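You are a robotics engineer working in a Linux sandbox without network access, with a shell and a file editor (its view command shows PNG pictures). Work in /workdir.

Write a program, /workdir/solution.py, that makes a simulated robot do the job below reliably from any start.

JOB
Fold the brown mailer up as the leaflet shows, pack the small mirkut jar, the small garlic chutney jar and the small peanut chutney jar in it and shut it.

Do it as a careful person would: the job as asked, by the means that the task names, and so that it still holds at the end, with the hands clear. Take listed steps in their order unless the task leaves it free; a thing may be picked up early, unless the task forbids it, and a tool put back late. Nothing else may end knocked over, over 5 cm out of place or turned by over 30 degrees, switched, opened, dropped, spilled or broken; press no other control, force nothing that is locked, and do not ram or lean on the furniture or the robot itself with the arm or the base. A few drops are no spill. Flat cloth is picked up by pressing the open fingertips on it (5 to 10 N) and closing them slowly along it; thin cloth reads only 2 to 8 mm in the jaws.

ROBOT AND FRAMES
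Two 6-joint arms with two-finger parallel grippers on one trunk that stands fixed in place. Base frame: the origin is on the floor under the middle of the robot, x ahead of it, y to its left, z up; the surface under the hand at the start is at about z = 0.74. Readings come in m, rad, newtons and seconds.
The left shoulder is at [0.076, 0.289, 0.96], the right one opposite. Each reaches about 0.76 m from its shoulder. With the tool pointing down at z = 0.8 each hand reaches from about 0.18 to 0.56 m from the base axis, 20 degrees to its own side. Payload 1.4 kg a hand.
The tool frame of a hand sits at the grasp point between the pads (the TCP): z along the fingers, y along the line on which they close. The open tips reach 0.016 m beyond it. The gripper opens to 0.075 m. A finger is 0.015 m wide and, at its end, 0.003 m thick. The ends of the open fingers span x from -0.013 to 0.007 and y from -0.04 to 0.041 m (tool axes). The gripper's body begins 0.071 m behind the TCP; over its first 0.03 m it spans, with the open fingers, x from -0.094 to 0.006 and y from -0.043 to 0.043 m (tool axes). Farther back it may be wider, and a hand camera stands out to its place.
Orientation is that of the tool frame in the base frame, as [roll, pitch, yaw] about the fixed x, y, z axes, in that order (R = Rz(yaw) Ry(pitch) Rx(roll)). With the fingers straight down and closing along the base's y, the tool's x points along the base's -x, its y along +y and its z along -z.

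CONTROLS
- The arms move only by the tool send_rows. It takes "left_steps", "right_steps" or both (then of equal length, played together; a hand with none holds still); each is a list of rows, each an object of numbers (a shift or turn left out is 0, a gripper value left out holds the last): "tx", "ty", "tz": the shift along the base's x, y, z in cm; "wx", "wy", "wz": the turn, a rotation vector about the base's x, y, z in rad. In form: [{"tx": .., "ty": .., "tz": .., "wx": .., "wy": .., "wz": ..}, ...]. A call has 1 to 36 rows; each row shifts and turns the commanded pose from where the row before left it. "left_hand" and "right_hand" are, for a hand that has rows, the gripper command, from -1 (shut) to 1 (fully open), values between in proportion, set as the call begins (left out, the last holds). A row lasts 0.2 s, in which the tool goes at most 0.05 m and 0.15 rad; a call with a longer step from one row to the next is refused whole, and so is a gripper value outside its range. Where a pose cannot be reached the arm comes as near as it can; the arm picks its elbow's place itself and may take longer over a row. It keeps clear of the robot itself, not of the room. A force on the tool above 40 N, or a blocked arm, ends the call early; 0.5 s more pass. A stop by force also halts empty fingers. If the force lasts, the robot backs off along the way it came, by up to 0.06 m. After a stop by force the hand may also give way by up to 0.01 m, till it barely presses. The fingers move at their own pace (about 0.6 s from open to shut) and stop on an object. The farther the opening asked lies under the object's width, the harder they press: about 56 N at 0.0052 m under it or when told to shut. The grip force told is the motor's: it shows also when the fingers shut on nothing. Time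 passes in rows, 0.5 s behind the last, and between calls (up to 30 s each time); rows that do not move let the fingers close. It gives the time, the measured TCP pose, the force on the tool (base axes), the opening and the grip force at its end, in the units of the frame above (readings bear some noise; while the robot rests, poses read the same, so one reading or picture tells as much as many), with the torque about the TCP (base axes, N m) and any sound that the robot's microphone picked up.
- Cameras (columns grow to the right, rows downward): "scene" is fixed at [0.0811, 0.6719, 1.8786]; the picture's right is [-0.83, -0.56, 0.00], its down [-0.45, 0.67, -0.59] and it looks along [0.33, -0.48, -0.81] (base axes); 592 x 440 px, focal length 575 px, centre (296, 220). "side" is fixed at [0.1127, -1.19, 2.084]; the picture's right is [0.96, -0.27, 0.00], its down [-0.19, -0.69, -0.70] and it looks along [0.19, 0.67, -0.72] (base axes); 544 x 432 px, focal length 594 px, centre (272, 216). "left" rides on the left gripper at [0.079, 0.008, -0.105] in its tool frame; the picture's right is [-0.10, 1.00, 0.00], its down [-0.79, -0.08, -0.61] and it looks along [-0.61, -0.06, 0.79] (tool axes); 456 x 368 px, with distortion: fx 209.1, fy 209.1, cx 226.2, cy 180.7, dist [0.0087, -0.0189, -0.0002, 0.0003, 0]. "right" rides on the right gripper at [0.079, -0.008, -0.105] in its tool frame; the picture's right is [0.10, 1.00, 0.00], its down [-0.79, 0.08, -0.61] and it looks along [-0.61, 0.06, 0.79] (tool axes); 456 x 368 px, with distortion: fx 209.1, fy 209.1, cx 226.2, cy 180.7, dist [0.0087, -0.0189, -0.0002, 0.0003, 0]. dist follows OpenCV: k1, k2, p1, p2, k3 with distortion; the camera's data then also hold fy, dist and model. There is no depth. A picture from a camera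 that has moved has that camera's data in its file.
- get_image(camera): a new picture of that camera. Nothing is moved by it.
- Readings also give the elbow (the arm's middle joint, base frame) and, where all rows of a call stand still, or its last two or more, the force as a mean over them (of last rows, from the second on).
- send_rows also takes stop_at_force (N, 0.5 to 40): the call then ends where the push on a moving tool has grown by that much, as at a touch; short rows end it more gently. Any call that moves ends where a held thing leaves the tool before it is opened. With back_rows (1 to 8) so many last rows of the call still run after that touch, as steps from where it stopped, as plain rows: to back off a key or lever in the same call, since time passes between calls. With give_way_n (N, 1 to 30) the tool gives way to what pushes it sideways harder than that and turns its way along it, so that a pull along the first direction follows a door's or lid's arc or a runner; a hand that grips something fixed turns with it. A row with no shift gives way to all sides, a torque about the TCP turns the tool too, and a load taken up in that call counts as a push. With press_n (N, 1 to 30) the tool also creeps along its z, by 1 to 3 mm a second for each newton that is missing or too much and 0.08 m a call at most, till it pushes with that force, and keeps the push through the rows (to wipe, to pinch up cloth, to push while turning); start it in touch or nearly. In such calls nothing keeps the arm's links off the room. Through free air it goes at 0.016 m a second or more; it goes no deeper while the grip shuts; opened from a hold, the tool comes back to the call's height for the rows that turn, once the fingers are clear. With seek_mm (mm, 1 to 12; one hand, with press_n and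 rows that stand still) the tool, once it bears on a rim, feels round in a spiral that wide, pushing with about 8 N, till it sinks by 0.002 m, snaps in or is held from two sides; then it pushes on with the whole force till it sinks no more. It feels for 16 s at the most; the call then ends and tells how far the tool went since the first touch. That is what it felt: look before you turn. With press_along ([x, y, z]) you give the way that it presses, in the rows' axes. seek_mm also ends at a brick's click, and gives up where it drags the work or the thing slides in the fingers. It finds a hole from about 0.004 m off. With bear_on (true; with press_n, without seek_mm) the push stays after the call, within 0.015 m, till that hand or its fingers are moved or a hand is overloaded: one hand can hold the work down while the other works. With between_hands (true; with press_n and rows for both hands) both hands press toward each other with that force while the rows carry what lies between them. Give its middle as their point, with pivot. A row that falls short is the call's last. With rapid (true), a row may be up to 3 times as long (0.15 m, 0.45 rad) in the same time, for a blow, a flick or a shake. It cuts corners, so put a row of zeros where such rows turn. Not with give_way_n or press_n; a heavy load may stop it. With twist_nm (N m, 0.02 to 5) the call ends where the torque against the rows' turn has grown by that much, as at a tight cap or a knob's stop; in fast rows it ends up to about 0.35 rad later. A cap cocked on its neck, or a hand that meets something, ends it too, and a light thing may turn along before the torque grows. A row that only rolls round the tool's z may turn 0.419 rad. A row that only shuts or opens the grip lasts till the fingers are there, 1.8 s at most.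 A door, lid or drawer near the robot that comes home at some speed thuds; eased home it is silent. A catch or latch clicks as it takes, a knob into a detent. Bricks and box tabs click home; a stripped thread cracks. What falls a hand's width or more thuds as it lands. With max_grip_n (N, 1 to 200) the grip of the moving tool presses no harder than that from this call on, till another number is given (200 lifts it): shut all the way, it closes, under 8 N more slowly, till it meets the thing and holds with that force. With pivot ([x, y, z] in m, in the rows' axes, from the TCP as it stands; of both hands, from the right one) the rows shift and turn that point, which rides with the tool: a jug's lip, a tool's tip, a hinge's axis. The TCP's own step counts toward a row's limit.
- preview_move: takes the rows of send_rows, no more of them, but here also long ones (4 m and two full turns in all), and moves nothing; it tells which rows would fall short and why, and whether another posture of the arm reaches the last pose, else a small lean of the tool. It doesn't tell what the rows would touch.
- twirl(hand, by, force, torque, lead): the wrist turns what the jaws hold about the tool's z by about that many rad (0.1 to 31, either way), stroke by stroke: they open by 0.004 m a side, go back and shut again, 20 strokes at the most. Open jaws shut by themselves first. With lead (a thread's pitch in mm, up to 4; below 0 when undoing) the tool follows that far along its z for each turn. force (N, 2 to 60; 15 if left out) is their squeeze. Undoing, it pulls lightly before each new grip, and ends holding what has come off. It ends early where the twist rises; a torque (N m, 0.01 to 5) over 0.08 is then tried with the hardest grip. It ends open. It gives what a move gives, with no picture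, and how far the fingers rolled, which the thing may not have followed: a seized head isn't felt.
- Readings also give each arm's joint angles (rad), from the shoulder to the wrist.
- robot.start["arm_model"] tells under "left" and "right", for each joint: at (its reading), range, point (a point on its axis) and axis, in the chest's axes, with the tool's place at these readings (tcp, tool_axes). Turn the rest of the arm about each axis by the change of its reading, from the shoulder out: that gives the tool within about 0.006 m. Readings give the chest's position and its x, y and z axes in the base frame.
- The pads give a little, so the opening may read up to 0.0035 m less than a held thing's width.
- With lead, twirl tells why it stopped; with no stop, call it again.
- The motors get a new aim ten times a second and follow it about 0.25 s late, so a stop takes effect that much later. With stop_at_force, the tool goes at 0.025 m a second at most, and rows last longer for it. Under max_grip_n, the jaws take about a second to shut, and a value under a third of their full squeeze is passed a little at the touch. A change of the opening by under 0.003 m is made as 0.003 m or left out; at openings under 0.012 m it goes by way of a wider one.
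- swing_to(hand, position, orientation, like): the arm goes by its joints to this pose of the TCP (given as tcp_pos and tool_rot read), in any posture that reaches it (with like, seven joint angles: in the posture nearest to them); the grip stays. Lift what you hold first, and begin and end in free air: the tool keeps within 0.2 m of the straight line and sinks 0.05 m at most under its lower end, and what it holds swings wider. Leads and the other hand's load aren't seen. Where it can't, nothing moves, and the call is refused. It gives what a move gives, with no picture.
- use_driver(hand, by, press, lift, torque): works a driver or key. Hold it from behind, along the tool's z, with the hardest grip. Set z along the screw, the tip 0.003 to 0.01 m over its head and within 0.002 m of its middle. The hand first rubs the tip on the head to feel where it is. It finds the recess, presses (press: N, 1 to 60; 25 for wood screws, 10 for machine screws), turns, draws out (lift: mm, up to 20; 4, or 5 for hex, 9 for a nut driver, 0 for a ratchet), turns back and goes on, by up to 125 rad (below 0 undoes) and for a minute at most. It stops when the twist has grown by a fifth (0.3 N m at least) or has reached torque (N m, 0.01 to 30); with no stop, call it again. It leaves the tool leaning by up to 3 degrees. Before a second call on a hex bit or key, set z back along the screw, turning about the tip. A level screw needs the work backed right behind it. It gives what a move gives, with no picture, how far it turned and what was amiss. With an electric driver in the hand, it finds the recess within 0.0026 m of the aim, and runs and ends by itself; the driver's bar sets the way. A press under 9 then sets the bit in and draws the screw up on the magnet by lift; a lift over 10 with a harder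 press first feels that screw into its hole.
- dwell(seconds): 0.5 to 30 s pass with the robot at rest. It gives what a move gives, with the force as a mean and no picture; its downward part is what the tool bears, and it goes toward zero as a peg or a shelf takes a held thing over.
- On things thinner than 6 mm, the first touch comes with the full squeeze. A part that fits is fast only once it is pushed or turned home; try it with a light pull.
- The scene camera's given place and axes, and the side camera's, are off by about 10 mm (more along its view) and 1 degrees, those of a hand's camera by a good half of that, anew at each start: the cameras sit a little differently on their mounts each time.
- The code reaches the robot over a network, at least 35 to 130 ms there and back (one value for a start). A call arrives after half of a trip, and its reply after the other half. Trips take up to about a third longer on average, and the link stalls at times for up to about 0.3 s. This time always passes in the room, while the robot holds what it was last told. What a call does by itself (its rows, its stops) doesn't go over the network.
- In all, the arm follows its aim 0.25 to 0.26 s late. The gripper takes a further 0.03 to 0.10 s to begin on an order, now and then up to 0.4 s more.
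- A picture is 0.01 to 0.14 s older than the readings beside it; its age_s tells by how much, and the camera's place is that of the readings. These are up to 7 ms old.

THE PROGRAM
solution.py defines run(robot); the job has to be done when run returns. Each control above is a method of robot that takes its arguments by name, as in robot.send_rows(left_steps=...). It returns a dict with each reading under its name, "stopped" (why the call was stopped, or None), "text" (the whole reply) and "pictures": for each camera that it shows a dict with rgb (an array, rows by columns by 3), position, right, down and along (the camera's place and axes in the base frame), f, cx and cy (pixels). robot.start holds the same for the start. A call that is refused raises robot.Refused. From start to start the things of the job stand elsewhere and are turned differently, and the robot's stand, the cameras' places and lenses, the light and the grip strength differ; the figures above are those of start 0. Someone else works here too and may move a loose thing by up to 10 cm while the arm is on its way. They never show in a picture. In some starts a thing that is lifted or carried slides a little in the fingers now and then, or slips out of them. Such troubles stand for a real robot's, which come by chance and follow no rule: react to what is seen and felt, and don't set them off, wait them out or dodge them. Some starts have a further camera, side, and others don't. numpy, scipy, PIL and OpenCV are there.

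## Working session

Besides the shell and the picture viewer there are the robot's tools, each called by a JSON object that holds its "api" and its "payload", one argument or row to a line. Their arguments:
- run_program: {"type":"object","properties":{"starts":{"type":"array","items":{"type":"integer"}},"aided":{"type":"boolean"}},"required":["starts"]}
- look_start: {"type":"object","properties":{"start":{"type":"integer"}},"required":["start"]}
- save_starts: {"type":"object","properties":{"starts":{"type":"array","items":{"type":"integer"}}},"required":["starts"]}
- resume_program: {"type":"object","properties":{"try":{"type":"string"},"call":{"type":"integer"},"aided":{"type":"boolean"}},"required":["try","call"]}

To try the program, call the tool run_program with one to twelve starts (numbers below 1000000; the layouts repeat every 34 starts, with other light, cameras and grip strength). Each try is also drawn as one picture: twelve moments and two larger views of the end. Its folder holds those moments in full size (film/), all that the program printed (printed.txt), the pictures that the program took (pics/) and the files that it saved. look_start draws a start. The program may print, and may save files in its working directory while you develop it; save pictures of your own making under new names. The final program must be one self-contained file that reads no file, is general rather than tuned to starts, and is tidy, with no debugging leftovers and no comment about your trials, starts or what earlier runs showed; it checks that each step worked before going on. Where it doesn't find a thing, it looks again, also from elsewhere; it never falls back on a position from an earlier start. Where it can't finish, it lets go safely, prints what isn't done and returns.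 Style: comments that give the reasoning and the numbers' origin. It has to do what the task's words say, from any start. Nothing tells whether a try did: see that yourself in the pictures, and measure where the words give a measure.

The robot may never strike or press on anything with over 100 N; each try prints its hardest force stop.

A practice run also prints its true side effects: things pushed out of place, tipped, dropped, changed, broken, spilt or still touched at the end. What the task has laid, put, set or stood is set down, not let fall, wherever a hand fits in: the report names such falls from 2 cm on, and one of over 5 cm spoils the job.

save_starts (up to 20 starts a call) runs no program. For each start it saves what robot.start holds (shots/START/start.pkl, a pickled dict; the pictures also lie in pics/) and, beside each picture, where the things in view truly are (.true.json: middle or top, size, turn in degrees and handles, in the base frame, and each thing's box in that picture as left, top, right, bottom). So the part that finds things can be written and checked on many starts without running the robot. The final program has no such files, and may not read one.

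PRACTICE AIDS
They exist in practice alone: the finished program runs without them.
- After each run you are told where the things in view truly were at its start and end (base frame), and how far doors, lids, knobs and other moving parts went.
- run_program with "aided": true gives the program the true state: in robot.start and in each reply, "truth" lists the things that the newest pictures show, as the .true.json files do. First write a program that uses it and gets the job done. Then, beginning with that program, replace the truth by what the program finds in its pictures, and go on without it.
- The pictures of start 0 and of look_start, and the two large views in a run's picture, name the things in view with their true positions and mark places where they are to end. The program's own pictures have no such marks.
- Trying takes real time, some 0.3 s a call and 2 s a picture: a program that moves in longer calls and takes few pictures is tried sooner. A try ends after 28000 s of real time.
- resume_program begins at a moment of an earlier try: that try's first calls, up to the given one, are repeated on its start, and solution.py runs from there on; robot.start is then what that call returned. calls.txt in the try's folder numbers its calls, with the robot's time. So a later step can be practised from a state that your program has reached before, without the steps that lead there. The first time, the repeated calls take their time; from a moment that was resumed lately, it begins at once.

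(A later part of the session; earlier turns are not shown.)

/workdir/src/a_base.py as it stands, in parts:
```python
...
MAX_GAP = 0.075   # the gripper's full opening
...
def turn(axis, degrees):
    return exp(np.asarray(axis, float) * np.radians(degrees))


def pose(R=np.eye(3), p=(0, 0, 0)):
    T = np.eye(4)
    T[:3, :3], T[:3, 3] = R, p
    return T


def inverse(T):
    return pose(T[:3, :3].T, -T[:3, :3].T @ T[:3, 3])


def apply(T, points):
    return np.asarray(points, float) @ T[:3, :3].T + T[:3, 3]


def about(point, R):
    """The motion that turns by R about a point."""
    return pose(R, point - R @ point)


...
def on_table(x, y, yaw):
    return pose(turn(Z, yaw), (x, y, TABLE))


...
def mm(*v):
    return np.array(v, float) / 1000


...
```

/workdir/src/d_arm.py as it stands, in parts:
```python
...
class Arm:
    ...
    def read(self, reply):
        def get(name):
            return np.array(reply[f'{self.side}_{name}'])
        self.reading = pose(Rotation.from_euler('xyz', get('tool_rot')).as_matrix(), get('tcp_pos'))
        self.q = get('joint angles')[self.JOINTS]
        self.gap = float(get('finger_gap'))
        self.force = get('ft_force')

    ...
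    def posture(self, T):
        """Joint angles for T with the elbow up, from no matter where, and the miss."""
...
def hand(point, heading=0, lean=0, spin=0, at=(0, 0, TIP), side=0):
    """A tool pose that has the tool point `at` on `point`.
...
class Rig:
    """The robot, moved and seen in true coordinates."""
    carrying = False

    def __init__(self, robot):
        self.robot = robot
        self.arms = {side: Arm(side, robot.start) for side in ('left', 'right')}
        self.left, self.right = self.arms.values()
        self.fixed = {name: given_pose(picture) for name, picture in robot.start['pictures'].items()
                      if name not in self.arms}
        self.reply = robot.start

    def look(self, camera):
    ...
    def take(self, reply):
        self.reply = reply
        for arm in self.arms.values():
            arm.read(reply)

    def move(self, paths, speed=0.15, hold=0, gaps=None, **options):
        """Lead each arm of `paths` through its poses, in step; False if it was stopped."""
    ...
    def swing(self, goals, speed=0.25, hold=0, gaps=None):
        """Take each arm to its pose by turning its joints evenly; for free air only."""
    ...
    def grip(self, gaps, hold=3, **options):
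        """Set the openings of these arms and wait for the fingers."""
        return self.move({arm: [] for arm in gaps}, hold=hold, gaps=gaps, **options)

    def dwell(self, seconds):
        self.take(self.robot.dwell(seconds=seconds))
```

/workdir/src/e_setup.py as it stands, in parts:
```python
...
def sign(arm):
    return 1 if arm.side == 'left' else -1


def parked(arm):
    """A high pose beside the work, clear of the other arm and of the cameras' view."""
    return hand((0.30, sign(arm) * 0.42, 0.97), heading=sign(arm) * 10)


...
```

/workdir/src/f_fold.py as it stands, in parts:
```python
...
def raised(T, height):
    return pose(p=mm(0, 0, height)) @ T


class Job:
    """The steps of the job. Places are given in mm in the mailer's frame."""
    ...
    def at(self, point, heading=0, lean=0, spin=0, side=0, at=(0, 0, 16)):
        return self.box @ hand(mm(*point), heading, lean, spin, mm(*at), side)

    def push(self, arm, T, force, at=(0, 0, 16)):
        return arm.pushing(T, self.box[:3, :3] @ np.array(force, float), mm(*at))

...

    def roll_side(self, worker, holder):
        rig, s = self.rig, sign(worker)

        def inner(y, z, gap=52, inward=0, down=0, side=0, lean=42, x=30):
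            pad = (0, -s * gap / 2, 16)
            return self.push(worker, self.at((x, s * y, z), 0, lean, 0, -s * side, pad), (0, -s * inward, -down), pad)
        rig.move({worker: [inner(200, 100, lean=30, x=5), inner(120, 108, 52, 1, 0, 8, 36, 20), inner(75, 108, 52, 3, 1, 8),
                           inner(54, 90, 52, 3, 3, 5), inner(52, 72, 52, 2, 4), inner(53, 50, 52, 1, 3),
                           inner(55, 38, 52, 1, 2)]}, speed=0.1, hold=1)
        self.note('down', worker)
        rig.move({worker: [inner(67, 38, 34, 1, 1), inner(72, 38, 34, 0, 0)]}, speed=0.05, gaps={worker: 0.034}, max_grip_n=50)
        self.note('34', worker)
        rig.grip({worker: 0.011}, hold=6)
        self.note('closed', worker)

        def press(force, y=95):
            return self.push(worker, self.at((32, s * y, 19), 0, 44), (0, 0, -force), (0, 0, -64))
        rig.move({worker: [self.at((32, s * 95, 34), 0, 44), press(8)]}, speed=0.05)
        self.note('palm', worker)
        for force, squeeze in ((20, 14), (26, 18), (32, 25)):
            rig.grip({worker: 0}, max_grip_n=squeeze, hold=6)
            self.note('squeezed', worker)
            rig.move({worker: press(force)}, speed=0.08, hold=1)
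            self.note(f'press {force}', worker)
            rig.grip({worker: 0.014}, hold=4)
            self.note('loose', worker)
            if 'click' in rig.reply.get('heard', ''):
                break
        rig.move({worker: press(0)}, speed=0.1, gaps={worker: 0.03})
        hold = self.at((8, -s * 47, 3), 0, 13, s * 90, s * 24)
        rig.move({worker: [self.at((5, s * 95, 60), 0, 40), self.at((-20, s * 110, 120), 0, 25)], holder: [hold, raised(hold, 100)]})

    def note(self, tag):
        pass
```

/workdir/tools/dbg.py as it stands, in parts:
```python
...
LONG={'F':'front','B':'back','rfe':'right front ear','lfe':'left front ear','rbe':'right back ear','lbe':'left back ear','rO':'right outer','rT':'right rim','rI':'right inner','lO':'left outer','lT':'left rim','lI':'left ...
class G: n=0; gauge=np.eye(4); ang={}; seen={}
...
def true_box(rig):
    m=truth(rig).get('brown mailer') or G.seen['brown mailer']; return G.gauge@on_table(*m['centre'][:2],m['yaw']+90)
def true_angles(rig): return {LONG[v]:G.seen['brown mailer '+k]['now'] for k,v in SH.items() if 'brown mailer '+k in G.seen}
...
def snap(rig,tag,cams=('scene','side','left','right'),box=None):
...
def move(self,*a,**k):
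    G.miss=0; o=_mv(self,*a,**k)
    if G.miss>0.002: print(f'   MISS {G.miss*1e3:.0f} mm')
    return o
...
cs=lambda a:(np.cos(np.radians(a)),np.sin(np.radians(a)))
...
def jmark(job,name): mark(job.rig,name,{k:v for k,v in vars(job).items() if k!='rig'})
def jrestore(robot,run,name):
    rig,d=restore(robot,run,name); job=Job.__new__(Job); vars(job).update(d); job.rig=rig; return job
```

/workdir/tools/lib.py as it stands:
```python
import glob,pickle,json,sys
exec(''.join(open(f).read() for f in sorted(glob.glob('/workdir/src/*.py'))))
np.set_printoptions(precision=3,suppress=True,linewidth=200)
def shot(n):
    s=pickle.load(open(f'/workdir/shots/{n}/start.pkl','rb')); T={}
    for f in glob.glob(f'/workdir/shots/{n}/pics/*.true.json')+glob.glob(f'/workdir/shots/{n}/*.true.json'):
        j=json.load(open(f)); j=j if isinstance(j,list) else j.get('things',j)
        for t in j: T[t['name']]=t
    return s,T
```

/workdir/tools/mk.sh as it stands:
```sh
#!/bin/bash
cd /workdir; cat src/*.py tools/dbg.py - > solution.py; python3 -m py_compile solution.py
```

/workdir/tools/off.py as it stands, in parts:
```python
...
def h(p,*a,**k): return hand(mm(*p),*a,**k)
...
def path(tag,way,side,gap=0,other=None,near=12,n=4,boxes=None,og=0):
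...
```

```bash
cd /workdir; cat >> tools/dbg.py <<'E'
def ang(rig,*k): a=true_angles(rig); return ' '.join(f"{n}={a[LONG[n]]:.1f}" for n in k if LONG[n] in a)
E
tools/mk.sh <<'E'
def run(robot):
    job=jrestore(robot,'052','box'); rig=job.rig; L,R=rig.left,rig.right
    job.locate(); s=-1; worker,holder=R,L; g=70
    def w(a,d=40,z=122,clear=2,hd=80,lean=75):
        c,si=cs(a)
        return job.at((57.7-d*si+clear*c,s*(87.7+d*c+clear*si),z),-s*hd,lean,0,at=(0,-s*g/2,16))
    hold=job.at((-25,-s*95,42),0,45)
    rig.move({worker:job.at((-20,s*200,200),-s*30,30)})
    rig.swing({holder:raised(hold,50),worker:w(0,110,clear=0,z=140)},gaps={holder:.035,worker:g/1e3})
    rig.move({holder:hold,worker:[w(0,95,clear=25),w(0,40,clear=20)]},speed=.08)
    rig.grip({holder:0},max_grip_n=25,hold=6)
    job.note('ready',L,R); snap(rig,'ready')
    def n(t): print(f"[{rig.reply['t']:.0f}]",t,ang(rig,'rW','L','B'),'gap',round(R.gap*1e3,1),'F',R.force)
    for a,c in((0,8),(45,3),(90,2),(135,2)):
        rig.move({worker:w(a,clear=c)},speed=.08); n(a)
    snap(rig,'135')
    sq=job.at((53,s*55,122),-s*88,75)
    rig.move({worker:job.at((55,s*55,122),-s*88,75)},gaps={worker:.055},speed=.05,hold=2); n('55')
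    for f,t in((6,2),(15,2),(40,2),(40,15)):
        rig.move({worker:sq},gaps={worker:0},max_grip_n=f,hold=8,speed=.05); n(f'sq{f}')
        rig.dwell(t); n('held')
        if t>10: snap(rig,'squeezed')
        rig.move({worker:w(100,clear=5)},gaps={worker:g/1e3},speed=.1)
        rig.move({worker:w(70,clear=8)},speed=.1,hold=3); n('   SET')
        rig.move({worker:[w(100),w(135)]},speed=.1)
    rig.move({worker:[w(100),w(70,clear=8),w(30,100)]},speed=.1); n('end')
    snap(rig,'end'); jmark(job,'rw')
E
```

```text
(no output)
```

{"api": "resume_program", "payload": {
  "try": "052_start0",
  "call": 119,
  "aided": true
}}

```text
start 0: the program ran to its end; ended at 390 s after 46 calls; force stops 0; side effects: gift box left side is still touched; gift box left inner is still touched; gift box front is still touched; picture: runs/053_start0/film.png
truly, at the start (base frame, m): brown mailer middle [0.384, 0.118, 0.741], turned -84.0 degrees; small mirkut jar middle [0.551, -0.104, 0.766], turned -152.0 degrees; brown mailer inside top [0.388, 0.118, 0.743], turned -84.0 degrees; small garlic chutney jar middle [0.563, -0.185, 0.766], turned -152.0 degrees; small peanut chutney jar middle [0.575, -0.266, 0.766], turned -152.0 degrees; brown mailer front wall middle [0.295, 0.108, 0.741], turned to 0.0 degrees (shut 90.0, open 0.0); brown mailer right front ear middle [0.309, -0.011, 0.741], turned to -0.0 degrees (shut 90.0, open 0.0); brown mailer right outer wall middle [0.398, -0.014, 0.741], turned to -0.0 degrees (shut 90.0, open 0.0); brown mailer left front ear middle [0.283, 0.228, 0.741], turned to -0.0 degrees (shut 90.0, open 0.0); brown mailer right wall top middle [0.402, -0.05, 0.741], turned to 0.0 degrees (shut 90.0, open 0.0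); brown mailer back wall middle [0.474, 0.127, 0.741], turned to -0.0 degrees (shut 90.0, open 0.0); brown mailer left outer wall middle [0.37, 0.249, 0.741], turned to -0.0 degrees (shut 90.0, open 0.0); brown mailer right back ear middle [0.485, 0.008, 0.741], turned to 0.0 degrees (shut 90.0, open 0.0); rice tin middle [0.365, -0.585, 0.762], turned -90.0 degrees; brown mailer right inner wall middle [0.406, -0.086, 0.741], turned to 0.0 degrees (shut 90.0, open 0.0); brown mailer left wall top middle [0.366, 0.286, 0.741], turned to 0.0 degrees (shut 90.0, open 0.0)
truly, at the end (base frame, m): brown mailer middle [0.386, 0.122, 0.741], turned -85.0 degrees; small mirkut jar middle [0.551, -0.104, 0.766], turned -152.0 degrees; small garlic chutney jar middle [0.563, -0.185, 0.766], turned -152.0 degrees; small peanut chutney jar middle [0.575, -0.266, 0.766], turned -152.0 degrees; brown mailer left front ear middle [0.346, 0.214, 0.774], turned to 89.5 degrees (shut 90.0, open 0.0); brown mailer left wall top middle [0.377, 0.216, 0.808], turned to 93.3 degrees (shut 90.0, open 0.0); brown mailer left outer wall middle [0.377, 0.22, 0.775], turned to 89.9 degrees (shut 90.0, open 0.0); brown mailer left inner wall middle [0.377, 0.213, 0.775], turned to 87.1 degrees (shut 90.0, open 0.0); brown mailer front wall middle [0.329, 0.117, 0.775], turned to 89.4 degrees (shut 90.0, open 0.0); brown mailer left lid wing middle [0.432, 0.238, 0.863], turned to -1.0 degrees (shut 90.0, open 0.0); brown mailer right lid wing middle [0.425, 0.044, 0.864], turned to 103.5 degrees (shut 90.0, open 0.0); brown mailer right wall top middle [0.395, 0.027, 0.809], turned to 81.2 degrees (shut 90.0, open 0.0); brown mailer back wall middle [0.442, 0.127, 0.775], turned to 90.7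 degrees (shut 90.0, open 0.0); brown mailer right outer wall middle [0.395, 0.024, 0.775], turned to 89.6 degrees (shut 90.0, open 0.0); brown mailer right inner wall middle [0.394, 0.031, 0.777], turned to 98.1 degrees (shut 90.0, open 0.0); brown mailer lid middle [0.442, 0.127, 0.863], turned to -1.0 degrees (shut 90.0, open 0.0)
truly, parts that move: brown mailer front wall turns from 90 (shut) to 0 (open) degrees: 0 at the start, 0 to 89.4 on the way, 89.4 at the end; brown mailer right front ear turns from 90 (shut) to 0 (open) degrees: -0 at the start, -0 to -0 on the way, -0 at the end; brown mailer right outer wall turns from 90 (shut) to 0 (open) degrees: -0 at the start, -0 to 89.7 on the way, 89.6 at the end; brown mailer left front ear turns from 90 (shut) to 0 (open) degrees: -0 at the start, -0 to 90 on the way, 89.5 at the end; brown mailer right wall top turns from 90 (shut) to 0 (open) degrees: 0 at the start, 0 to 81.5 on the way, 81.2 at the end; brown mailer back wall turns from 90 (shut) to 0 (open) degrees: -0 at the start, -0 to 91.1 on the way, 90.7 at the end; brown mailer left outer wall turns from 90 (shut) to 0 (open) degrees: -0 at the start, -0 to 90.4 on the way, 89.9 at the end; brown mailer right back ear turns from 90 (shut) to 0 (open) degrees: 0 at the start, 0 to 0 on the way, 0 at the end
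[328] ready: (388,118,1) y6 t0 F=89 B=89 rfe~90 lfe=90 rbe~90 lbe=90 rO=90 rT=81 rI~98 lO=90 lT=93 lI=87
    l tip[-23.6  94.2  43.8] lag[-1.4  0.7 -1.8][ 0.4 -0.1  0.1] F[-0.5 -0.2  0.4] g9.3
    r tip[ 100.9 -134.8  115.9] lag[10.7  1.1  6.1][-0.2 -0.8 -1.9] F[ 0.7 -0.8  0.1] g69.6
[329] 0 rW=5.2 L=1.4 B=89.5 gap 69.6 F [ 4.8  0.5 -2.7]
[330] 45 rW=18.4 L=3.4 B=91.1 gap 69.6 F [ 5.6 -1.7 -1.6]
[331] 90 rW=53.5 L=5.8 B=91.1 gap 69.6 F [ 7.2 -2.2 -2.4]
[332] 135 rW=115.7 L=2.1 B=91.1 gap 69.6 F [-5.6 -6.   1.7]
[334] 55 rW=123.5 L=-0.1 B=90.7 gap 54.9 F [-2.1 -2.4  1. ]
[337] sq6 rW=146.9 L=1.2 B=90.6 gap 17.4 F [-7.1 -3.6  0.9]
[339] held rW=172.0 L=-0.2 B=91.1 gap 5.7 F [-0.1 -1.8  0.1]
[342]    SET rW=94.4 L=-0.4 B=90.9 gap 69.6 F [ 1.9  1.9 -2. ]
[347] sq15 rW=140.0 L=0.2 B=89.9 gap 25.2 F [ 2.2 -0.1  2.3]
[350] held rW=172.0 L=-1.4 B=91.1 gap 5.7 F [ 0.3 -0.7 -0.1]
[352]    SET rW=98.6 L=-1.1 B=90.8 gap 69.9 F [ 0.6  0.7 -1.6]
[357] sq40 rW=172.0 L=-1.2 B=91.1 gap 5.4 F [ 0.  -1.3  0.2]
[360] held rW=172.0 L=-1.2 B=91.1 gap 5.4 F [ 0.7 -1.2  0.9]
[362]    SET rW=102.2 L=-0.9 B=90.8 gap 70.2 F [-1.4  0.9 -1.6]
[367] sq40 rW=172.0 L=-1.2 B=91.1 gap 5.4 F [0.9 0.  0.4]
[382] held rW=172.0 L=-1.2 B=91.0 gap 5.4 F [ 0.3 -2.2  0.4]
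[386]    SET rW=103.5 L=-1.0 B=90.8 gap 70.2 F [ 0.6  1.1 -0.4]
[389] end rW=103.5 L=-1.0 B=90.7 gap 70.2 F [-0.4  2.1 -2. ]
== rw call 165
```

```bash
cd /workdir
cat > /tmp/a.py <<'E'
exec(open('tools/off.py').read())
BOX=dict(F=89,B=89,rfe=90,lfe=90,rbe=90,lbe=90,rO=90,rT=90,rI=90,lO=90,lT=90,lI=90)
BX=[on_table(*b) for b in((.40,.12,0),(.43,.12,0),(.40,.16,0),(.40,.08,0))]
for s,sd in((1,'l'),):
  for lean,hd,hd0 in((70,70,55),(70,65,55),(65,70,55),(60,75,60),(70,60,50),(55,80,60)):
    g=70
    def w(a,d=40,z=122,clear=2,hd=hd):
        c,si=cs(a)
        return h((57.7-d*si+clear*c,s*(87.7+d*c+clear*si),z),-s*hd,lean,0,at=mm(0,-s*g/2,16))
    hold=h((-25,-s*95,42),0,45)
    W=sd+'W'
    way=[(w(0,80,clear=35,hd=hd0),dict(BOX)),(w(0,35,clear=30,hd=hd0),dict(BOX))]+[(w(a,clear=c,hd=k),dict(BOX,**{W:a})) for a,c,k in((20,8,hd0),(45,3,hd0),(90,2,hd),(135,2,hd))]
    path(f'{sd} {lean} {hd} {hd0}',way,sd,g/1e3,hold,boxes=BX,og=.01)
    path('    sq',[(h((55,s*55,122),-s*hd,lean),dict(BOX,**{W:172}))]*2,sd,.02,hold,boxes=BX,og=.01,near=25)
E
python3 /tmp/a.py
```

```text
l 70 70 55: j5=20@4.0 | j5=20@4.0 | j5=18@4.0 | j5=23@4.0 | low 68
     fing-lW:0@1.0(0.75-5)
    sq: j5=24@0.0 | j5=24@0.0 | j5=20@0.0 | j5=28@0.0 | low 68
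     fing-L:1@0.0(0.0-1)  fing-T:1@0.0(0.0-1)  fing-lW:1@0.0(0.0-1)
l 70 65 55: j5=22@4.0 | j5=22@4.0 | j5=19@4.0 | j5=26@4.0 | low 68
     fing-lW:0@1.0(0.75-5)
    sq: j5=27@0.0 | j5=28@0.0 | j5=23@0.0 | j5=33@0.0 | low 68
     fing-L:1@0.0(0.0-1)  fing-T:1@0.0(0.0-1)  fing-lW:1@0.0(0.0-1)
l 65 70 55: j5=25@4.0 | j5=25@4.0 | j5=23@4.0 | j5=28@4.0 | low 81
     fing-lW:0@2.5(0.75-5)
    sq: j5=28@0.0 | j5=28@0.0 | j5=25@0.0 | j5=32@0.0 | low 81
     body-T:19@0.0(0.0-1)  fing-L:0@0.0(0.0-1)  fing-T:0@0.0(0.0-1)  fing-lW:1@0.0(0.0-1)
l 60 75 60: j5=29@4.0 | j5=29@4.0 | j5=28@4.0 | j5=31@4.0 | low 93
     fing-lW:0@3.0(0.75-5)
    sq: j5=31@0.0 | j5=31@0.0 | j5=29@0.0 | j5=34@0.0 | low 93
     body-T:11@0.0(0.0-1)  fing-L:1@0.0(0.0-1)  fing-T:1@0.0(0.0-1)  fing-lW:1@0.0(0.0-1)
l 70 60 50: j5=25@4.0 | j5=26@4.0 | j5=21@4.0 | j5=30@4.0 | low 68
     fing-lW:0@2.5(0.5-5)
    sq: j5=32@0.0 | j5=32@0.0 | j5=27@0.0 | j3=37@0.0 | low 68
     fing-L:1@0.0(0.0-1)  fing-T:1@0.0(0.0-1)  fing-lW:1@0.0(0.0-1)
l 55 80 60: j5=33@4.0 | j5=33@4.0 | j6=25@4.0 | j5=34@4.0 | low 106
     fing-lW:0@2.75(0.75-5)  body-T:11@5(5-5)
    sq: j5=34@0.0 | j5=34@0.0 | j5=33@0.0 | j5=36@0.0 | low 106
     body-T:3@0.0(0.0-1)  fing-L:0@0.0(0.0-1)  fing-T:1@0.0(0.0-1)  fing-lW:1@0.0(0.0-1)
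```

```bash
cd /workdir; cat > /tmp/a.py <<'E'
exec(open('tools/off.py').read())
rows=[]
for n in range(34):
    s,T=shot(n); o=[]
    for k in T:
        if k.endswith(' jar') and 'small' in k:
            p=np.array(T[k]['centre']); v=p-R.pivots[0]; b=np.degrees(np.arctan2(v[1],v[0]))
            for lean in range(0,80,5):
                q,m=R.posture(hand(p+[0,0,.004],b,lean,0,(0,0,0)))
                if m<1e-3 and np.minimum(q-R.limits[:,0],R.limits[:,1]-q).min()>.1: break
            o.append((round(np.hypot(*v[:2]),2),round(b),lean))
    print(n,sorted(o),[ (k,np.round(T[k]['centre'][:2],2).tolist()) for k in T if 'mailer' not in k and 'small' not in k and np.hypot(T[k]['centre'][0]-.45,T[k]['centre'][1])<.5 and 'leaflet' not in k and 'tray' not in k])
BOX=dict(F=89,B=89,rfe=90,lfe=90,rbe=90,lbe=90,rO=90,rT=90,rI=90,lO=90,lT=90,lI=90)
BX=[on_table(*b) for b in((.40,.12,0),(.43,.12,0),(.40,.16,0))]
for Yj in(50,0,-50):
  for lean in(10,25,40,50):
    for tilt in(8,14):
        def g(z): return about(mm(-6,Yj,3+z),turn(Y,-tilt))@h((-6,Yj,3+26+z),90,lean,0,at=(0,0,0))
        path(f'Y{Yj} lean{lean} tilt{tilt}',[(g(85),BOX),(g(4),BOX)],'r',.055,boxes=BX,near=20,n=3)
E
python3 /tmp/a.py
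```

```text
0 [(np.float64(0.52), 4, 10), (np.float64(0.52), 13, 10), (np.float64(0.53), 22, 10)] []
1 [(np.float64(0.47), -1, 0), (np.float64(0.55), 2, 15), (np.float64(0.63), 4, 35)] []
2 [(np.float64(0.38), 16, 0), (np.float64(0.42), 5, 0), (np.float64(0.47), -4, 0)] []
3 [(np.float64(0.47), 26, 0), (np.float64(0.53), 20, 10), (np.float64(0.59), 15, 25)] []
4 [(np.float64(0.32), 19, 0), (np.float64(0.4), 16, 0), (np.float64(0.48), 15, 0)] []
5 [(np.float64(0.38), 17, 0), (np.float64(0.44), 8, 0), (np.float64(0.5), 2, 5)] []
6 [(np.float64(0.45), 4, 0), (np.float64(0.53), 5, 10), (np.float64(0.61), 7, 30)] []
7 [(np.float64(0.4), 33, 0), (np.float64(0.45), 24, 0), (np.float64(0.5), 17, 5)] []
8 [(np.float64(0.35), 8, 0), (np.float64(0.42), 1, 0), (np.float64(0.49), -4, 0)] []
9 [(np.float64(0.5), 1, 5), (np.float64(0.5), 10, 5), (np.float64(0.52), 19, 10)] []
10 [(np.float64(0.56), 0, 20), (np.float64(0.62), 5, 35), (np.float64(0.69), 9, 50)] []
11 [(np.float64(0.39), 5, 0), (np.float64(0.39), 17, 0), (np.float64(0.41), 29, 0)] []
12 [(np.float64(0.48), -1, 0), (np.float64(0.5), 9, 5), (np.float64(0.53), 17, 10)] []
13 [(np.float64(0.25), 34, 0), (np.float64(0.31), 23, 0), (np.float64(0.38), 15, 0)] []
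14 [(np.float64(0.35), -2, 0), (np.float64(0.35), 11, 0), (np.float64(0.37), 24, 0)] []
15 [(np.float64(0.54), 15, 15), (np.float64(0.55), 7, 15), (np.float64(0.55), 24, 15)] []
16 [(np.float64(0.28), 1, 0), (np.float64(0.36), -1, 0), (np.float64(0.44), -3, 0)] []
17 [(np.float64(0.52), 5, 10), (np.float64(0.6), 4, 30), (np.float64(0.68), 4, 50)] []
18 [(np.float64(0.33), 33, 0), (np.float64(0.37), 22, 0), (np.float64(0.43), 14, 0)] []
19 [(np.float64(0.38), -4, 0), (np.float64(0.46), -4, 0), (np.float64(0.54), -4, 15)] []
20 [(np.float64(0.3), 6, 0), (np.float64(0.38), 8, 0), (np.float64(0.47), 9, 0)] []
21 [(np.float64(0.29), -9, 0), (np.float64(0.29), 7, 0), (np.float64(0.3), -25, 0)] []
22 [(np.float64(0.44), 0, 0), (np.float64(0.52), 0, 10), (np.float64(0.6), 0, 30)] []
23 [(np.float64(0.51), 10, 5), (np.float64(0.52), 19, 10), (np.float64(0.55), 27, 15)] []
24 [(np.float64(0.44), 5, 0), (np.float64(0.52), 6, 10), (np.float64(0.6), 6, 30)] []
25 [(np.float64(0.41), 4, 0), (np.float64(0.48), -3, 0), (np.float64(0.55), -8, 15)] []
26 [(np.float64(0.45), 0, 0), (np.float64(0.46), 10, 0), (np.float64(0.47), -10, 0)] []
27 [(np.float64(0.42), 16, 0), (np.float64(0.45), 5, 0), (np.float64(0.48), -4, 0)] []
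28 [(np.float64(0.51), 27, 10), (np.float64(0.52), 18, 10), (np.float64(0.55), 10, 15)] []
29 [(np.float64(0.48), 23, 0), (np.float64(0.5), 14, 5), (np.float64(0.54), 6, 15)] []
30 [(np.float64(0.44), 26, 0), (np.float64(0.5), 19, 5), (np.float64(0.56), 13, 20)] [('rice tin', [0.36, -0.48]), ('top lunch tin', [0.5, -0.48])]
31 [(np.float64(0.44), 28, 0), (np.float64(0.5), 21, 5), (np.float64(0.56), 15, 20)] [('rice tin', [0.36, -0.48])]
32 [(np.float64(0.34), 10, 0), (np.float64(0.38), 21, 0), (np.float64(0.44), 30, 0)] []
33 [(np.float64(0.34), -2, 0), (np.float64(0.38), 10, 0), (np.float64(0.43), 19, 0)] []
Y50 lean10 tilt8: MISS38 j4=17@0.0 | MISS54 j3=1@0.0 | MISS70 j3=1@0.6666666666666666 | low 92
     fing-F:1@1(0.3333333333333333-1)  fing-lfe:1@1(0.6666666666666666-1)  fing-lbe:5@1(0.6666666666666666-1)  fing-lO:1@1(0.6666666666666666-1)  fing-lT:1@1(0.6666666666666666-1)  fing-lI:1@1(0.6666666666666666-1)  fing-base:10@1(1-1)
Y50 lean10 tilt14: MISS24 j3=1@0.0 | MISS38 j3=1@0.0 | MISS56 j3=1@1 | low 86
     fing-F:1@0.6666666666666666(0.3333333333333333-1)  fing-lfe:1@1(0.6666666666666666-1)  fing-lO:0@1(0.6666666666666666-1)  fing-lT:0@1(0.6666666666666666-1)  fing-lI:1@1(0.6666666666666666-1)  body-F:20@1(1-1)  fing-base:7@1(1-1)  fing-lbe:7@1(1-1)
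Y50 lean25 tilt8: j4=36@0.0 | MISS375 j3=1@0.3333333333333333 DECK23 | MISS16 j3=1@0.6666666666666666 | low 75
     fing-F:1@1(0.3333333333333333-1)  fing-lfe:10@1(0.6666666666666666-1)  fing-lT:7@1(0.6666666666666666-1)  fing-lI:7@1(0.6666666666666666-1)  arm-T:14@1(0.6666666666666666-1)  body-F:17@1(1-1)  body-rfe:18@1(1-1)  body-rO:20@1(1-1)  body-rT:14@1(1-1)  body-rI:14@1(1-1)  fing-base:10@1(1-1)  fing-lbe:15@1(1-1)  fing-lO:13@1(1-1)
Y50 lean25 tilt14: j4=46@0.0 | j3=38@0.0 | MISS2 j3=16@0.0 | low 72
     fing-F:0@0.6666666666666666(0.3333333333333333-1)  fing-lfe:9@1(0.6666666666666666-1)  fing-lT:5@1(0.6666666666666666-1)  fing-lI:5@1(0.6666666666666666-1)  body-F:13@1(1-1)  body-rfe:17@1(1-1)  body-rO:18@1(1-1)  body-rT:12@1(1-1)  body-rI:12@1(1-1)  fing-base:7@1(1-1)  fing-lbe:17@1(1-1)  fing-lO:11@1(1-1)
Y50 lean40 tilt8: j2=62@1 | j2=58@1 | j3=54@0.0 | low 40
     fing-F:1@1(0.3333333333333333-1)  body-rfe:1@1(0.6666666666666666-1)  body-rbe:2@1(0.6666666666666666-1)  body-rO:1@1(0.6666666666666666-1)  body-rT:1@1(0.6666666666666666-1)  body-rI:1@1(0.6666666666666666-1)  arm-T:13@1(0.6666666666666666-1)  body-F:11@1(1-1)  fing-base:10@1(1-1)  fing-lT:19@1(1-1)  fing-lI:19@1(1-1)
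Y50 lean40 tilt14: j2=65@1 | j2=61@1 | j2=58@1 | low 38
     fing-F:1@0.6666666666666666(0.3333333333333333-1)  body-rfe:1@1(0.6666666666666666-1)  body-rO:1@1(0.6666666666666666-1)  body-rT:1@1(0.6666666666666666-1)  body-rI:1@1(0.6666666666666666-1)  body-F:8@1(1-1)  body-rbe:4@1(1-1)  fing-base:7@1(1-1)  fing-lT:19@1(1-1)  fing-lI:19@1(1-1)
Y50 lean50 tilt8: j5=63@0.0 | j2=61@1 | j2=59@1 | low 17
     body-rfe:1@0.6666666666666666(0.3333333333333333-1)  body-rbe:2@0.6666666666666666(0.3333333333333333-1)  body-rO:1@0.6666666666666666(0.3333333333333333-1)  body-rT:1@0.6666666666666666(0.3333333333333333-1)  body-rI:1@0.6666666666666666(0.3333333333333333-1)  fing-F:0@1(0.3333333333333333-1)  arm-T:14@1(0.6666666666666666-1)  body-base:15@1(1-1)  body-F:2@1(1-1)  fing-base:11@1(1-1)
Y50 lean50 tilt14: j2=66@1 | j2=63@1 | j2=61@1 | low 14
     body-rfe:1@0.6666666666666666(0.3333333333333333-1)  body-rO:1@0.6666666666666666(0.3333333333333333-1)  body-rT:1@0.6666666666666666(0.3333333333333333-1)  body-rI:1@0.6666666666666666(0.3333333333333333-1)  fing-F:1@0.6666666666666666(0.3333333333333333-1)  body-F:1@1(0.6666666666666666-1)  body-rbe:1@1(0.6666666666666666-1)  body-base:13@1(1-1)  fing-base:8@1(1-1)
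Y0 lean10 tilt8: j4=15@0.0 | MISS15 j3=3@0.6666666666666666 | MISS30 j4=17@0.0 | low 92
     fing-F:1@1(0.3333333333333333-1)  arm-T:10@1(0.6666666666666666-1)  fing-base:10@1(1-1)
Y0 lean10 tilt14: j4=29@0.0 | j4=19@0.0 | MISS15 j3=3@0.6666666666666666 | low 86
     fing-F:1@1(0.3333333333333333-1)  body-F:20@1(1-1)  fing-base:7@1(1-1)
Y0 lean25 tilt8: j4=47@0.0 | j4=42@0.0 | j4=39@0.0 | low 75
     fing-F:1@1(0.3333333333333333-1)  arm-T:10@1(0.6666666666666666-1)  body-F:17@1(1-1)  body-rO:19@1(1-1)  body-rT:19@1(1-1)  fing-base:10@1(1-1)
Y0 lean25 tilt14: j4=55@0.0 | j4=51@0.0 | j4=48@0.0 | low 72
     fing-F:1@0.6666666666666666(0.3333333333333333-1)  body-F:13@1(1-1)  body-rfe:20@1(1-1)  body-rO:15@1(1-1)  body-rT:16@1(1-1)  body-rI:20@1(1-1)  fing-base:7@1(1-1)
Y0 lean40 tilt8: j5=68@0.0 | j4=66@0.0 | j2=64@1 | low 40
     fing-F:1@1(0.3333333333333333-1)  arm-T:10@1(0.6666666666666666-1)  body-F:6@1(1-1)  body-rO:18@1(1-1)  body-rT:19@1(1-1)  fing-base:10@1(1-1)
Y0 lean40 tilt14: j2=72@1 | j2=68@1 | j2=66@1 | low 38
     fing-F:1@0.6666666666666666(0.3333333333333333-1)  body-F:3@1(1-1)  body-rO:17@1(1-1)  body-rT:17@1(1-1)  fing-base:7@1(1-1)
Y0 lean50 tilt8: j5=60@0.0 | j5=58@0.0 | j5=62@0.0 | low 17
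     fing-F:0@1(0.3333333333333333-1)  arm-T:10@1(0.6666666666666666-1)  body-F:2@1(1-1)  body-rfe:17@1(1-1)  body-rO:11@1(1-1)  body-rT:11@1(1-1)  body-rI:16@1(1-1)  fing-base:11@1(1-1)
Y0 lean50 tilt14: j5=64@0.0 | j5=62@0.0 | j5=67@0.0 | low 14
     fing-F:1@0.6666666666666666(0.3333333333333333-1)  body-F:1@1(0.6666666666666666-1)  body-rfe:14@1(1-1)  body-rO:10@1(1-1)  body-rT:10@1(1-1)  body-rI:15@1(1-1)  fing-base:8@1(1-1)
Y-50 lean10 tilt8: j4=31@0.0 | j4=26@0.0 | j4=21@0.0 | low 92
     fing-F:1@1(0.3333333333333333-1)  arm-T:7@1(0.3333333333333333-1)  fing-base:10@1(1-1)
Y-50 lean10 tilt14: j4=40@0.0 | j4=36@0.0 | j4=31@0.0 | low 86
     fing-F:1@0.6666666666666666(0.3333333333333333-1)  body-F:20@1(1-1)  fing-base:7@1(1-1)
Y-50 lean25 tilt8: j4=53@0.0 | j4=49@0.0 | j4=48@0.0 | low 75
     fing-F:1@1(0.3333333333333333-1)  arm-T:6@1(0.6666666666666666-1)  body-F:17@1(1-1)  body-rT:19@1(1-1)  body-rI:19@1(1-1)  fing-base:10@1(1-1)  fing-rfe:16@1(1-1)  fing-rO:18@1(1-1)  fing-rT:12@1(1-1)  fing-rI:12@1(1-1)
Y-50 lean25 tilt14: j4=61@0.0 | j4=57@0.0 | j4=56@0.0 | low 72
     fing-F:0@0.6666666666666666(0.3333333333333333-1)  body-F:13@1(1-1)  body-rfe:18@1(1-1)  body-rO:19@1(1-1)  body-rT:16@1(1-1)  body-rI:16@1(1-1)  fing-base:7@1(1-1)  fing-rfe:14@1(1-1)  fing-rO:16@1(1-1)  fing-rT:11@1(1-1)  fing-rI:11@1(1-1)
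Y-50 lean40 tilt8: j5=65@0.0 | j5=64@0.0 | j5=67@0.0 | low 40
     fing-F:1@1(0.3333333333333333-1)  fing-rfe:1@1(0.6666666666666666-1)  fing-rO:2@1(0.6666666666666666-1)  fing-rT:1@1(0.6666666666666666-1)  fing-rI:1@1(0.6666666666666666-1)  arm-T:5@1(0.6666666666666666-1)  body-F:7@1(1-1)  body-rfe:9@1(1-1)  body-rO:6@1(1-1)  body-rT:7@1(1-1)  body-rI:9@1(1-1)  fing-base:10@1(1-1)  fing-rbe:9@1(1-1)
Y-50 lean40 tilt14: j3=67@1 | j5=68@0.0 | j5=72@0.0 | low 38
     fing-F:1@0.6666666666666666(0.3333333333333333-1)  fing-rfe:1@1(0.6666666666666666-1)  fing-rO:1@1(0.6666666666666666-1)  fing-rT:1@1(0.6666666666666666-1)  fing-rI:1@1(0.6666666666666666-1)  body-F:4@1(1-1)  body-rfe:5@1(1-1)  body-rO:2@1(1-1)  body-rT:3@1(1-1)  body-rI:7@1(1-1)  fing-base:7@1(1-1)  fing-rbe:12@1(1-1)
Y-50 lean50 tilt8: j5=57@0.0 | j5=55@0.0 | j5=59@0.0 | low 17
     fing-F:0@1(0.3333333333333333-1)  fing-rfe:1@1(0.6666666666666666-1)  fing-rO:1@1(0.6666666666666666-1)  fing-rT:1@1(0.6666666666666666-1)  fing-rI:1@1(0.6666666666666666-1)  body-F:7@1(1-1)  body-rfe:8@1(1-1)  body-rbe:17@1(1-1)  body-rO:4@1(1-1)  body-rT:5@1(1-1)  body-rI:10@1(1-1)  fing-base:11@1(1-1)  fing-rbe:1@1(1-1)  arm-T:16@1(1-1)
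Y-50 lean50 tilt14: j3=60@1 | j5=59@0.0 | j5=64@0.0 | low 14
     fing-F:0@0.6666666666666666(0.3333333333333333-1)  fing-rfe:1@1(0.6666666666666666-1)  fing-rO:0@1(0.6666666666666666-1)  fing-rT:1@1(0.6666666666666666-1)  fing-rI:0@1(0.6666666666666666-1)  body-F:4@1(1-1)  body-rfe:6@1(1-1)  body-rO:3@1(1-1)  body-rT:3@1(1-1)  body-rI:7@1(1-1)  fing-base:8@1(1-1)  fing-rbe:4@1(1-1)
```

```bash
cd /workdir; python3 - <<'E'
s=open('src/d_arm.py').read()
s=s.replace("""        self.reply = reply
        for arm in self.arms.values():
            arm.read(reply)
""","""        self.reply = reply
        self.clicks += reply.get('heard', '').count('click')
        for arm in self.arms.values():
            arm.read(reply)
""").replace("    carrying = False\n","    carrying = False\n    clicks = 0\n")
open('src/d_arm.py','w').write(s)
s=open('src/f_fold.py').read()
s=s.replace("""        rig.move({worker: [self.at((32, s * 95, 34), 0, 44), press(8)]}, speed=0.05)
        self.note('palm', worker)
        for force, squeeze in ((20, 14), (26, 18), (32, 25)):
""","""        rig.move({worker: [self.at((32, s * 95, 34), 0, 44), press(8)]}, speed=0.05)
        self.note('palm', worker)
        for force, squeeze in ((20, 14), (26, 18), (32, 25)):
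            if rig.clicks >= clicks + 2:
                break
""").replace("""            if 'click' in rig.reply.get('heard', ''):
                break
""","").replace("""    def roll_side(self, worker, holder):
        rig, s = self.rig, sign(worker)
""","""    def roll_side(self, worker, holder):
        rig, s, clicks = self.rig, sign(worker), self.rig.clicks
""")
s=s.replace("""    def note(self, tag):
        pass
""","""    def pack_jar(self, name, y):
        rig, arm = self.rig, self.rig.right
        foot = self.find_jar(name)
        heading = np.degrees(np.arctan2(*(foot - arm.pivots[0])[1::-1]))
        lean = 27 if y > 0 else 22
        grasp = hand(foot + mm(0, 0, 18), heading, lean)

        def slot(y, z):
            foot = mm(2, y, 3 + z)
            return self.box @ about(foot, turn(Y, -6)) @ hand(foot + mm(0, 0, 18), 90, lean)
        rig.swing({arm: raised(grasp, 90)}, gaps={arm: MAX_GAP})
        rig.move({arm: [raised(grasp, 30), grasp]}, speed=0.08, hold=2)
        self.note('at jar', arm)
        rig.grip({arm: 0}, max_grip_n=35, hold=6)
        rig.carrying = True
        rig.move({arm: raised(grasp, 85)}, speed=0.1, hold=3)
        self.note('lifted', arm)
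        rig.move({arm: [self.box @ pose(p=mm(-15, -110, 0)) @ inverse(self.box) @ slot(-50, 95), slot(y - 6, 95)]}, speed=0.15)
        rig.move({arm: [slot(y - 6, 50), slot(y - 6, 6), slot(y, 5), slot(y, -1)]}, speed=0.06, hold=2)
        self.note('down', arm)
        rig.carrying = False
        rig.grip({arm: 0.056}, hold=3)
        rig.move({arm: [slot(y, 35), slot(y - 10, 90), self.box @ pose(p=mm(-15, -110, 0)) @ inverse(self.box) @ slot(-50, 95)]}, speed=0.1)

    def hold_side(self, arm):
        return self.at((-18, sign(arm) * 95, 47), 0, 42)

    def grip_side(self, arm):
        rig, hold = self.rig, self.hold_side(arm)
        rig.move({arm: [raised(hold, 50), hold]}, gaps={arm: 0.03}, speed=0.08)
        rig.grip({arm: 0}, max_grip_n=25, hold=5)

    def leave_side(self, arm):
        rig, hold = self.rig, self.hold_side(arm)
        rig.grip({arm: 0.03})
        rig.move({arm: [raised(hold, 30), self.at((-50, sign(arm) * 105, 110), 0, 42), self.at((-50, sign(arm) * 190, 140), 0, 42)]})

    def fold_wing(self, worker, holder):
        rig, s, gap = self.rig, sign(worker), 70

        def wing(angle, heading, clear, out=40):
            c, sine = cs(angle)
            return self.at((57.7 - out * sine + clear * c, s * (87.7 + out * c + clear * sine), 122), -s * heading, 66,
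                           at=(0, -s * gap / 2, 16))
        rig.swing({holder: raised(self.hold_side(holder), 50), worker: wing(0, 55, 0, 105)}, gaps={worker: gap / 1000})
        self.grip_side(holder)
        rig.move({worker: [wing(0, 55, 30, 85), wing(0, 55, 30, 35)]}, speed=0.1)
        rig.move({worker: [wing(20, 55, 8), wing(45, 55, 3), wing(90, 68, 0), wing(120, 75, 0), wing(145, 78, 0)]}, speed=0.08, hold=2)
        self.note('pushed', worker)
        rig.move({worker: self.at((53, s * 55, 122), -s * 78, 66)}, gaps={worker: 0}, max_grip_n=12, speed=0.04)
        for _ in range(10):
            if worker.gap < 0.009:
                break
            rig.grip({worker: 0}, hold=1)
        self.note('squeezed', worker)
        rig.move({worker: [wing(130, 78, 0), wing(100, 70, 6)]}, gaps={worker: gap / 1000}, speed=0.06)
        rig.move({worker: [wing(70, 60, 10), wing(30, 55, 0, 100), self.at((-20, s * 200, 150), -s * 30, 50)]})
        self.note('wing')

    def note(self, tag):
        pass
""")
open('src/f_fold.py','w').write(s)
open('tools/dbg.py','a').write('''
def _find_jar(self,name):
    t=G.seen[f'small {name} jar']; return apply(G.gauge,np.array(t['centre'])-[0,0,.022])
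Job.find_jar=_find_jar
def jars(job):
    b=inverse(true_box(job.rig))@G.gauge
    print('   jars',[(apply(b,t['centre'])*1e3,t.get('tilt')) for k,t in G.seen.items() if k.endswith(' jar') and 'small' in k])
''')
E
tools/mk.sh <<'E'
def run(robot):
    job=jrestore(robot,'052','box'); rig=job.rig; L,R=rig.left,rig.right
    rig.move({R:job.at((-30,-150,170),30,20)})
    rig.swing({L:parked(L)})
    for name,y in (('mirkut',51),('garlic chutney',0),('peanut chutney',-51)):
        job.locate(); job.pack_jar(name,y); jars(job)
    snap(rig,'packed'); jmark(job,'packed')
    job.locate(); job.fold_wing(R,L); job.leave_side(L)
    job.locate(); job.fold_wing(L,R); snap(rig,'wings'); jmark(job,'wings')
E
```

```text
(no output)
```

{"api": "resume_program", "payload": {
  "try": "052_start0",
  "call": 119,
  "aided": true
}}

```text
start 0: the program ran to its end; ended at 441 s after 67 calls; force stops 0; side effects: gift box right side is still touched; gift box right inner is still touched; gift box front is still touched; picture: runs/054_start0/film.png
truly, at the start (base frame, m): brown mailer middle [0.384, 0.118, 0.741], turned -84.0 degrees; small mirkut jar middle [0.551, -0.104, 0.766], turned -152.0 degrees; brown mailer inside top [0.388, 0.118, 0.743], turned -84.0 degrees; small garlic chutney jar middle [0.563, -0.185, 0.766], turned -152.0 degrees; small peanut chutney jar middle [0.575, -0.266, 0.766], turned -152.0 degrees; brown mailer front wall middle [0.295, 0.108, 0.741], turned to 0.0 degrees (shut 90.0, open 0.0); brown mailer right front ear middle [0.309, -0.011, 0.741], turned to -0.0 degrees (shut 90.0, open 0.0); brown mailer right outer wall middle [0.398, -0.014, 0.741], turned to -0.0 degrees (shut 90.0, open 0.0); brown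 mailer left front ear middle [0.283, 0.228, 0.741], turned to -0.0 degrees (shut 90.0, open 0.0); brown mailer right wall top middle [0.402, -0.05, 0.741], turned to 0.0 degrees (shut 90.0, open 0.0); brown mailer back wall middle [0.474, 0.127, 0.741], turned to -0.0 degrees (shut 90.0, open 0.0); brown mailer left outer wall middle [0.37, 0.249, 0.741], turned to -0.0 degrees (shut 90.0, open 0.0); brown mailer right back ear middle [0.485, 0.008, 0.741], turned to 0.0 degrees (shut 90.0, open 0.0); rice tin middle [0.365, -0.585, 0.762], turned -90.0 degrees; brown mailer right inner wall middle [0.406, -0.086, 0.741], turned to 0.0 degrees (shut 90.0, open 0.0); brown mailer left wall top middle [0.366, 0.286, 0.741], turned to 0.0 degrees (shut 90.0, open 0.0)
truly, at the end (base frame, m): brown mailer middle [0.37, 0.118, 0.742], turned -89.0 degrees; small mirkut jar middle [0.364, 0.17, 0.765], turned -85.0 degrees; small garlic chutney jar middle [0.361, 0.121, 0.765], turned -75.0 degrees; small peanut chutney jar middle [0.362, 0.069, 0.765], turned -67.0 degrees; brown mailer right front ear middle [0.339, 0.023, 0.774], turned to 89.5 degrees (shut 90.0, open 0.0); brown mailer right wall top middle [0.371, 0.023, 0.809], turned to 81.2 degrees (shut 90.0, open 0.0); brown mailer right inner wall middle [0.371, 0.027, 0.777], turned to 99.1 degrees (shut 90.0, open 0.0); brown mailer right outer wall middle [0.371, 0.02, 0.775], turned to 89.7 degrees (shut 90.0, open 0.0); brown mailer right lid wing middle [0.402, 0.033, 0.864], turned to 93.5 degrees (shut 90.0, open 0.0); brown mailer front wall middle [0.313, 0.118, 0.775], turned to 89.1 degrees (shut 90.0, open 0.0); brown mailer back wall middle [0.426, 0.119, 0.775], turned to 90.0 degrees (shut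 90.0, open 0.0); brown mailer left lid wing middle [0.401, 0.201, 0.864], turned to 101.6 degrees (shut 90.0, open 0.0); brown mailer lid middle [0.426, 0.119, 0.864], turned to -0.3 degrees (shut 90.0, open 0.0); brown mailer left wall top middle [0.368, 0.214, 0.808], turned to 92.2 degrees (shut 90.0, open 0.0); brown mailer left outer wall middle [0.368, 0.217, 0.775], turned to 89.6 degrees (shut 90.0, open 0.0); brown mailer left front ear middle [0.337, 0.213, 0.774], turned to 89.5 degrees (shut 90.0, open 0.0)
truly, parts that move: brown mailer front wall turns from 90 (shut) to 0 (open) degrees: 0 at the start, 0 to 89.4 on the way, 89.1 at the end; brown mailer right front ear turns from 90 (shut) to 0 (open) degrees: -0 at the start, -0 to 89.5 on the way, 89.5 at the end; brown mailer right outer wall turns from 90 (shut) to 0 (open) degrees: -0 at the start, -0 to 89.7 on the way, 89.7 at the end; brown mailer left front ear turns from 90 (shut) to 0 (open) degrees: -0 at the start, -0 to 90 on the way, 89.5 at the end; brown mailer right wall top turns from 90 (shut) to 0 (open) degrees: 0 at the start, 0 to 81.6 on the way, 81.2 at the end; brown mailer back wall turns from 90 (shut) to 0 (open) degrees: -0 at the start, -0 to 90.8 on the way, 90 at the end; brown mailer left outer wall turns from 90 (shut) to 0 (open) degrees: -0 at the start, -0 to 90.4 on the way, 89.6 at the end; brown mailer right back ear turns from 90 (shut) to 0 (open) degrees: 0 at the start, 0 to 89.5 on the way, 89.5 at the end
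]), 0)]
[348] at jar: (383,120,0) y4 t0 F~89 B~89 rfe~90 lfe=90 rbe~90 lbe=90 rO=90 rT=81 rI=98 lO=90 lT=93 lI=86
    r tip[ 148.2 -316.1   17.4] lag[ 9.9 -0.1  4.6][-2.3 -0.5 -0.9] F[-1.2 -0.2  0.6] g74.4
[352] lifted: (383,120,0) y4 t0 F~89 B~89 rfe~90 lfe=90 rbe~90 lbe=90 rO=90 rT=81 rI=98 lO=90 lT=93 lI=86
    r tip[ 142.1 -319.    88. ] lag[15.7  2.7 18.8][-1.9 -2.  -0.2] F[ 0.2  0.4 -1.7] g42.9
[360] down: (382,120,0) y4 t0 F=89 B=89 rfe~90 lfe=90 rbe~90 lbe=90 rO=90 rT=81 rI=98 lO=90 lT=93 lI=86
    r tip[-10.5  -4.2  15.9] lag[9.9 4.  3.8][ 0.8 -2.6 -0.2] F[-0.  -0.9  2.2] g42.9
   jars [(array([-5.2, 52.2, 25. ]), 0), (array([-8.9,  3.3, 25. ]), 0), (array([ 182.5, -390.6,   26. ]), 0)]
[369] at jar: (379,118,0) y2 t0 F~89 B~89 rfe~90 lfe=90 rbe~90 lbe=90 rO=90 rT~81 rI~98 lO=90 lT=93 lI=86
    r tip[ 174.  -389.7   18.5] lag[ 8.4 -0.3  3.5][-2.1 -0.2 -0.5] F[-0.  -0.4  1.4] g75.0
[374] lifted: (379,118,0) y2 t0 F~89 B~89 rfe~90 lfe=90 rbe~90 lbe=90 rO~90 rT=81 rI~98 lO=90 lT=93 lI=86
    r tip[ 169.8 -390.6   90.2] lag[12.2  0.6 16.6][-2.1 -1.7 -0.3] F[ 0.4  0.3 -2.3] g43.5
[381] down: (378,118,0) y2 t0 F=89 B=89 rfe~90 lfe=90 rbe~90 lbe~90 rO=90 rT=81 rI=98 lO=90 lT=93 lI=86 L=-2
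    r tip[-10.  -55.5  14.8] lag[9.6 4.4 5. ][ 0.4 -2.2 -0.2] F[-0.9 -2.9  1.3] g43.5
   jars [(array([-5.1, 51.1, 25. ]), 0), (array([-8.9,  3.2, 25. ]), 0), (array([ -6.9, -49.9,  25. ]), 0)]
== packed call 149
[398] pushed: (376,120,0) y1 t0 F=89 B~89 rfe~90 lfe=90 rbe=90 lbe~90 rO=90 rT=81 rI=98 lO=90 lT=93 lI=87 L=-2 rW=129
    r tip[ 56.2 -67.  110.3] lag[12.1  4.8 11.5][ 0.3 -2.5 -1.5] F[-3.1 -2.7  0.1] g69.6
[404] squeezed: (371,122,0) y-2 t0 F=89 B~89 rfe~90 lfe=90 rbe=90 lbe~90 rO=90 rT=81 rI=98 lO=90 lT=93 lI=87 rW=172
    r tip[ 43.7 -62.1 107.5] lag[ 8.6  7.1 14.2][ 0.8 -1.1 -2.2] F[ 1.7 -1.4  0. ] g8.1
[408] wing: (373,121,0) y-1 t0 F=89 B=91 rfe~90 lfe=90 rbe~90 lbe~90 rO=90 rT=81 rI~98 lO=90 lT=93 lI=87 rW=94
[425] pushed: (371,120,1) y0 t0 F=89 B~91 rfe~90 lfe~90 rbe=90 lbe~90 rO=90 rT=82 rI=99 lO=90 lT=92 lI=87 L=-2 rW=94 lW=137
    l tip[ 60.2  65.8 116.1] lag[ 8.7 -3.4  5.3][-1.9 -1.5 -0.3] F[-2.6 -0.6 -0.2] g70.2
[436] squeezed: (369,119,1) y1 t0 F=89 B~91 rfe~90 lfe~90 rbe=90 lbe~90 rO=90 rT=82 rI=99 lO=90 lT=92 lI=87 rW=94 lW=172
    l tip[ 49.4  58.3 116.1] lag[ 3.6 -3.   5.4][-2.1  0.4  0.1] F[0.6 1.8 0.6] g10.2
[440] wing: (370,118,1) y1 t0 F=89 B=90 rfe~90 lfe~90 rbe=90 lbe~90 rO=90 rT=81 rI=99 lO=90 lT=92 lI~87 rW=94 lW=102
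== wings call 186
```

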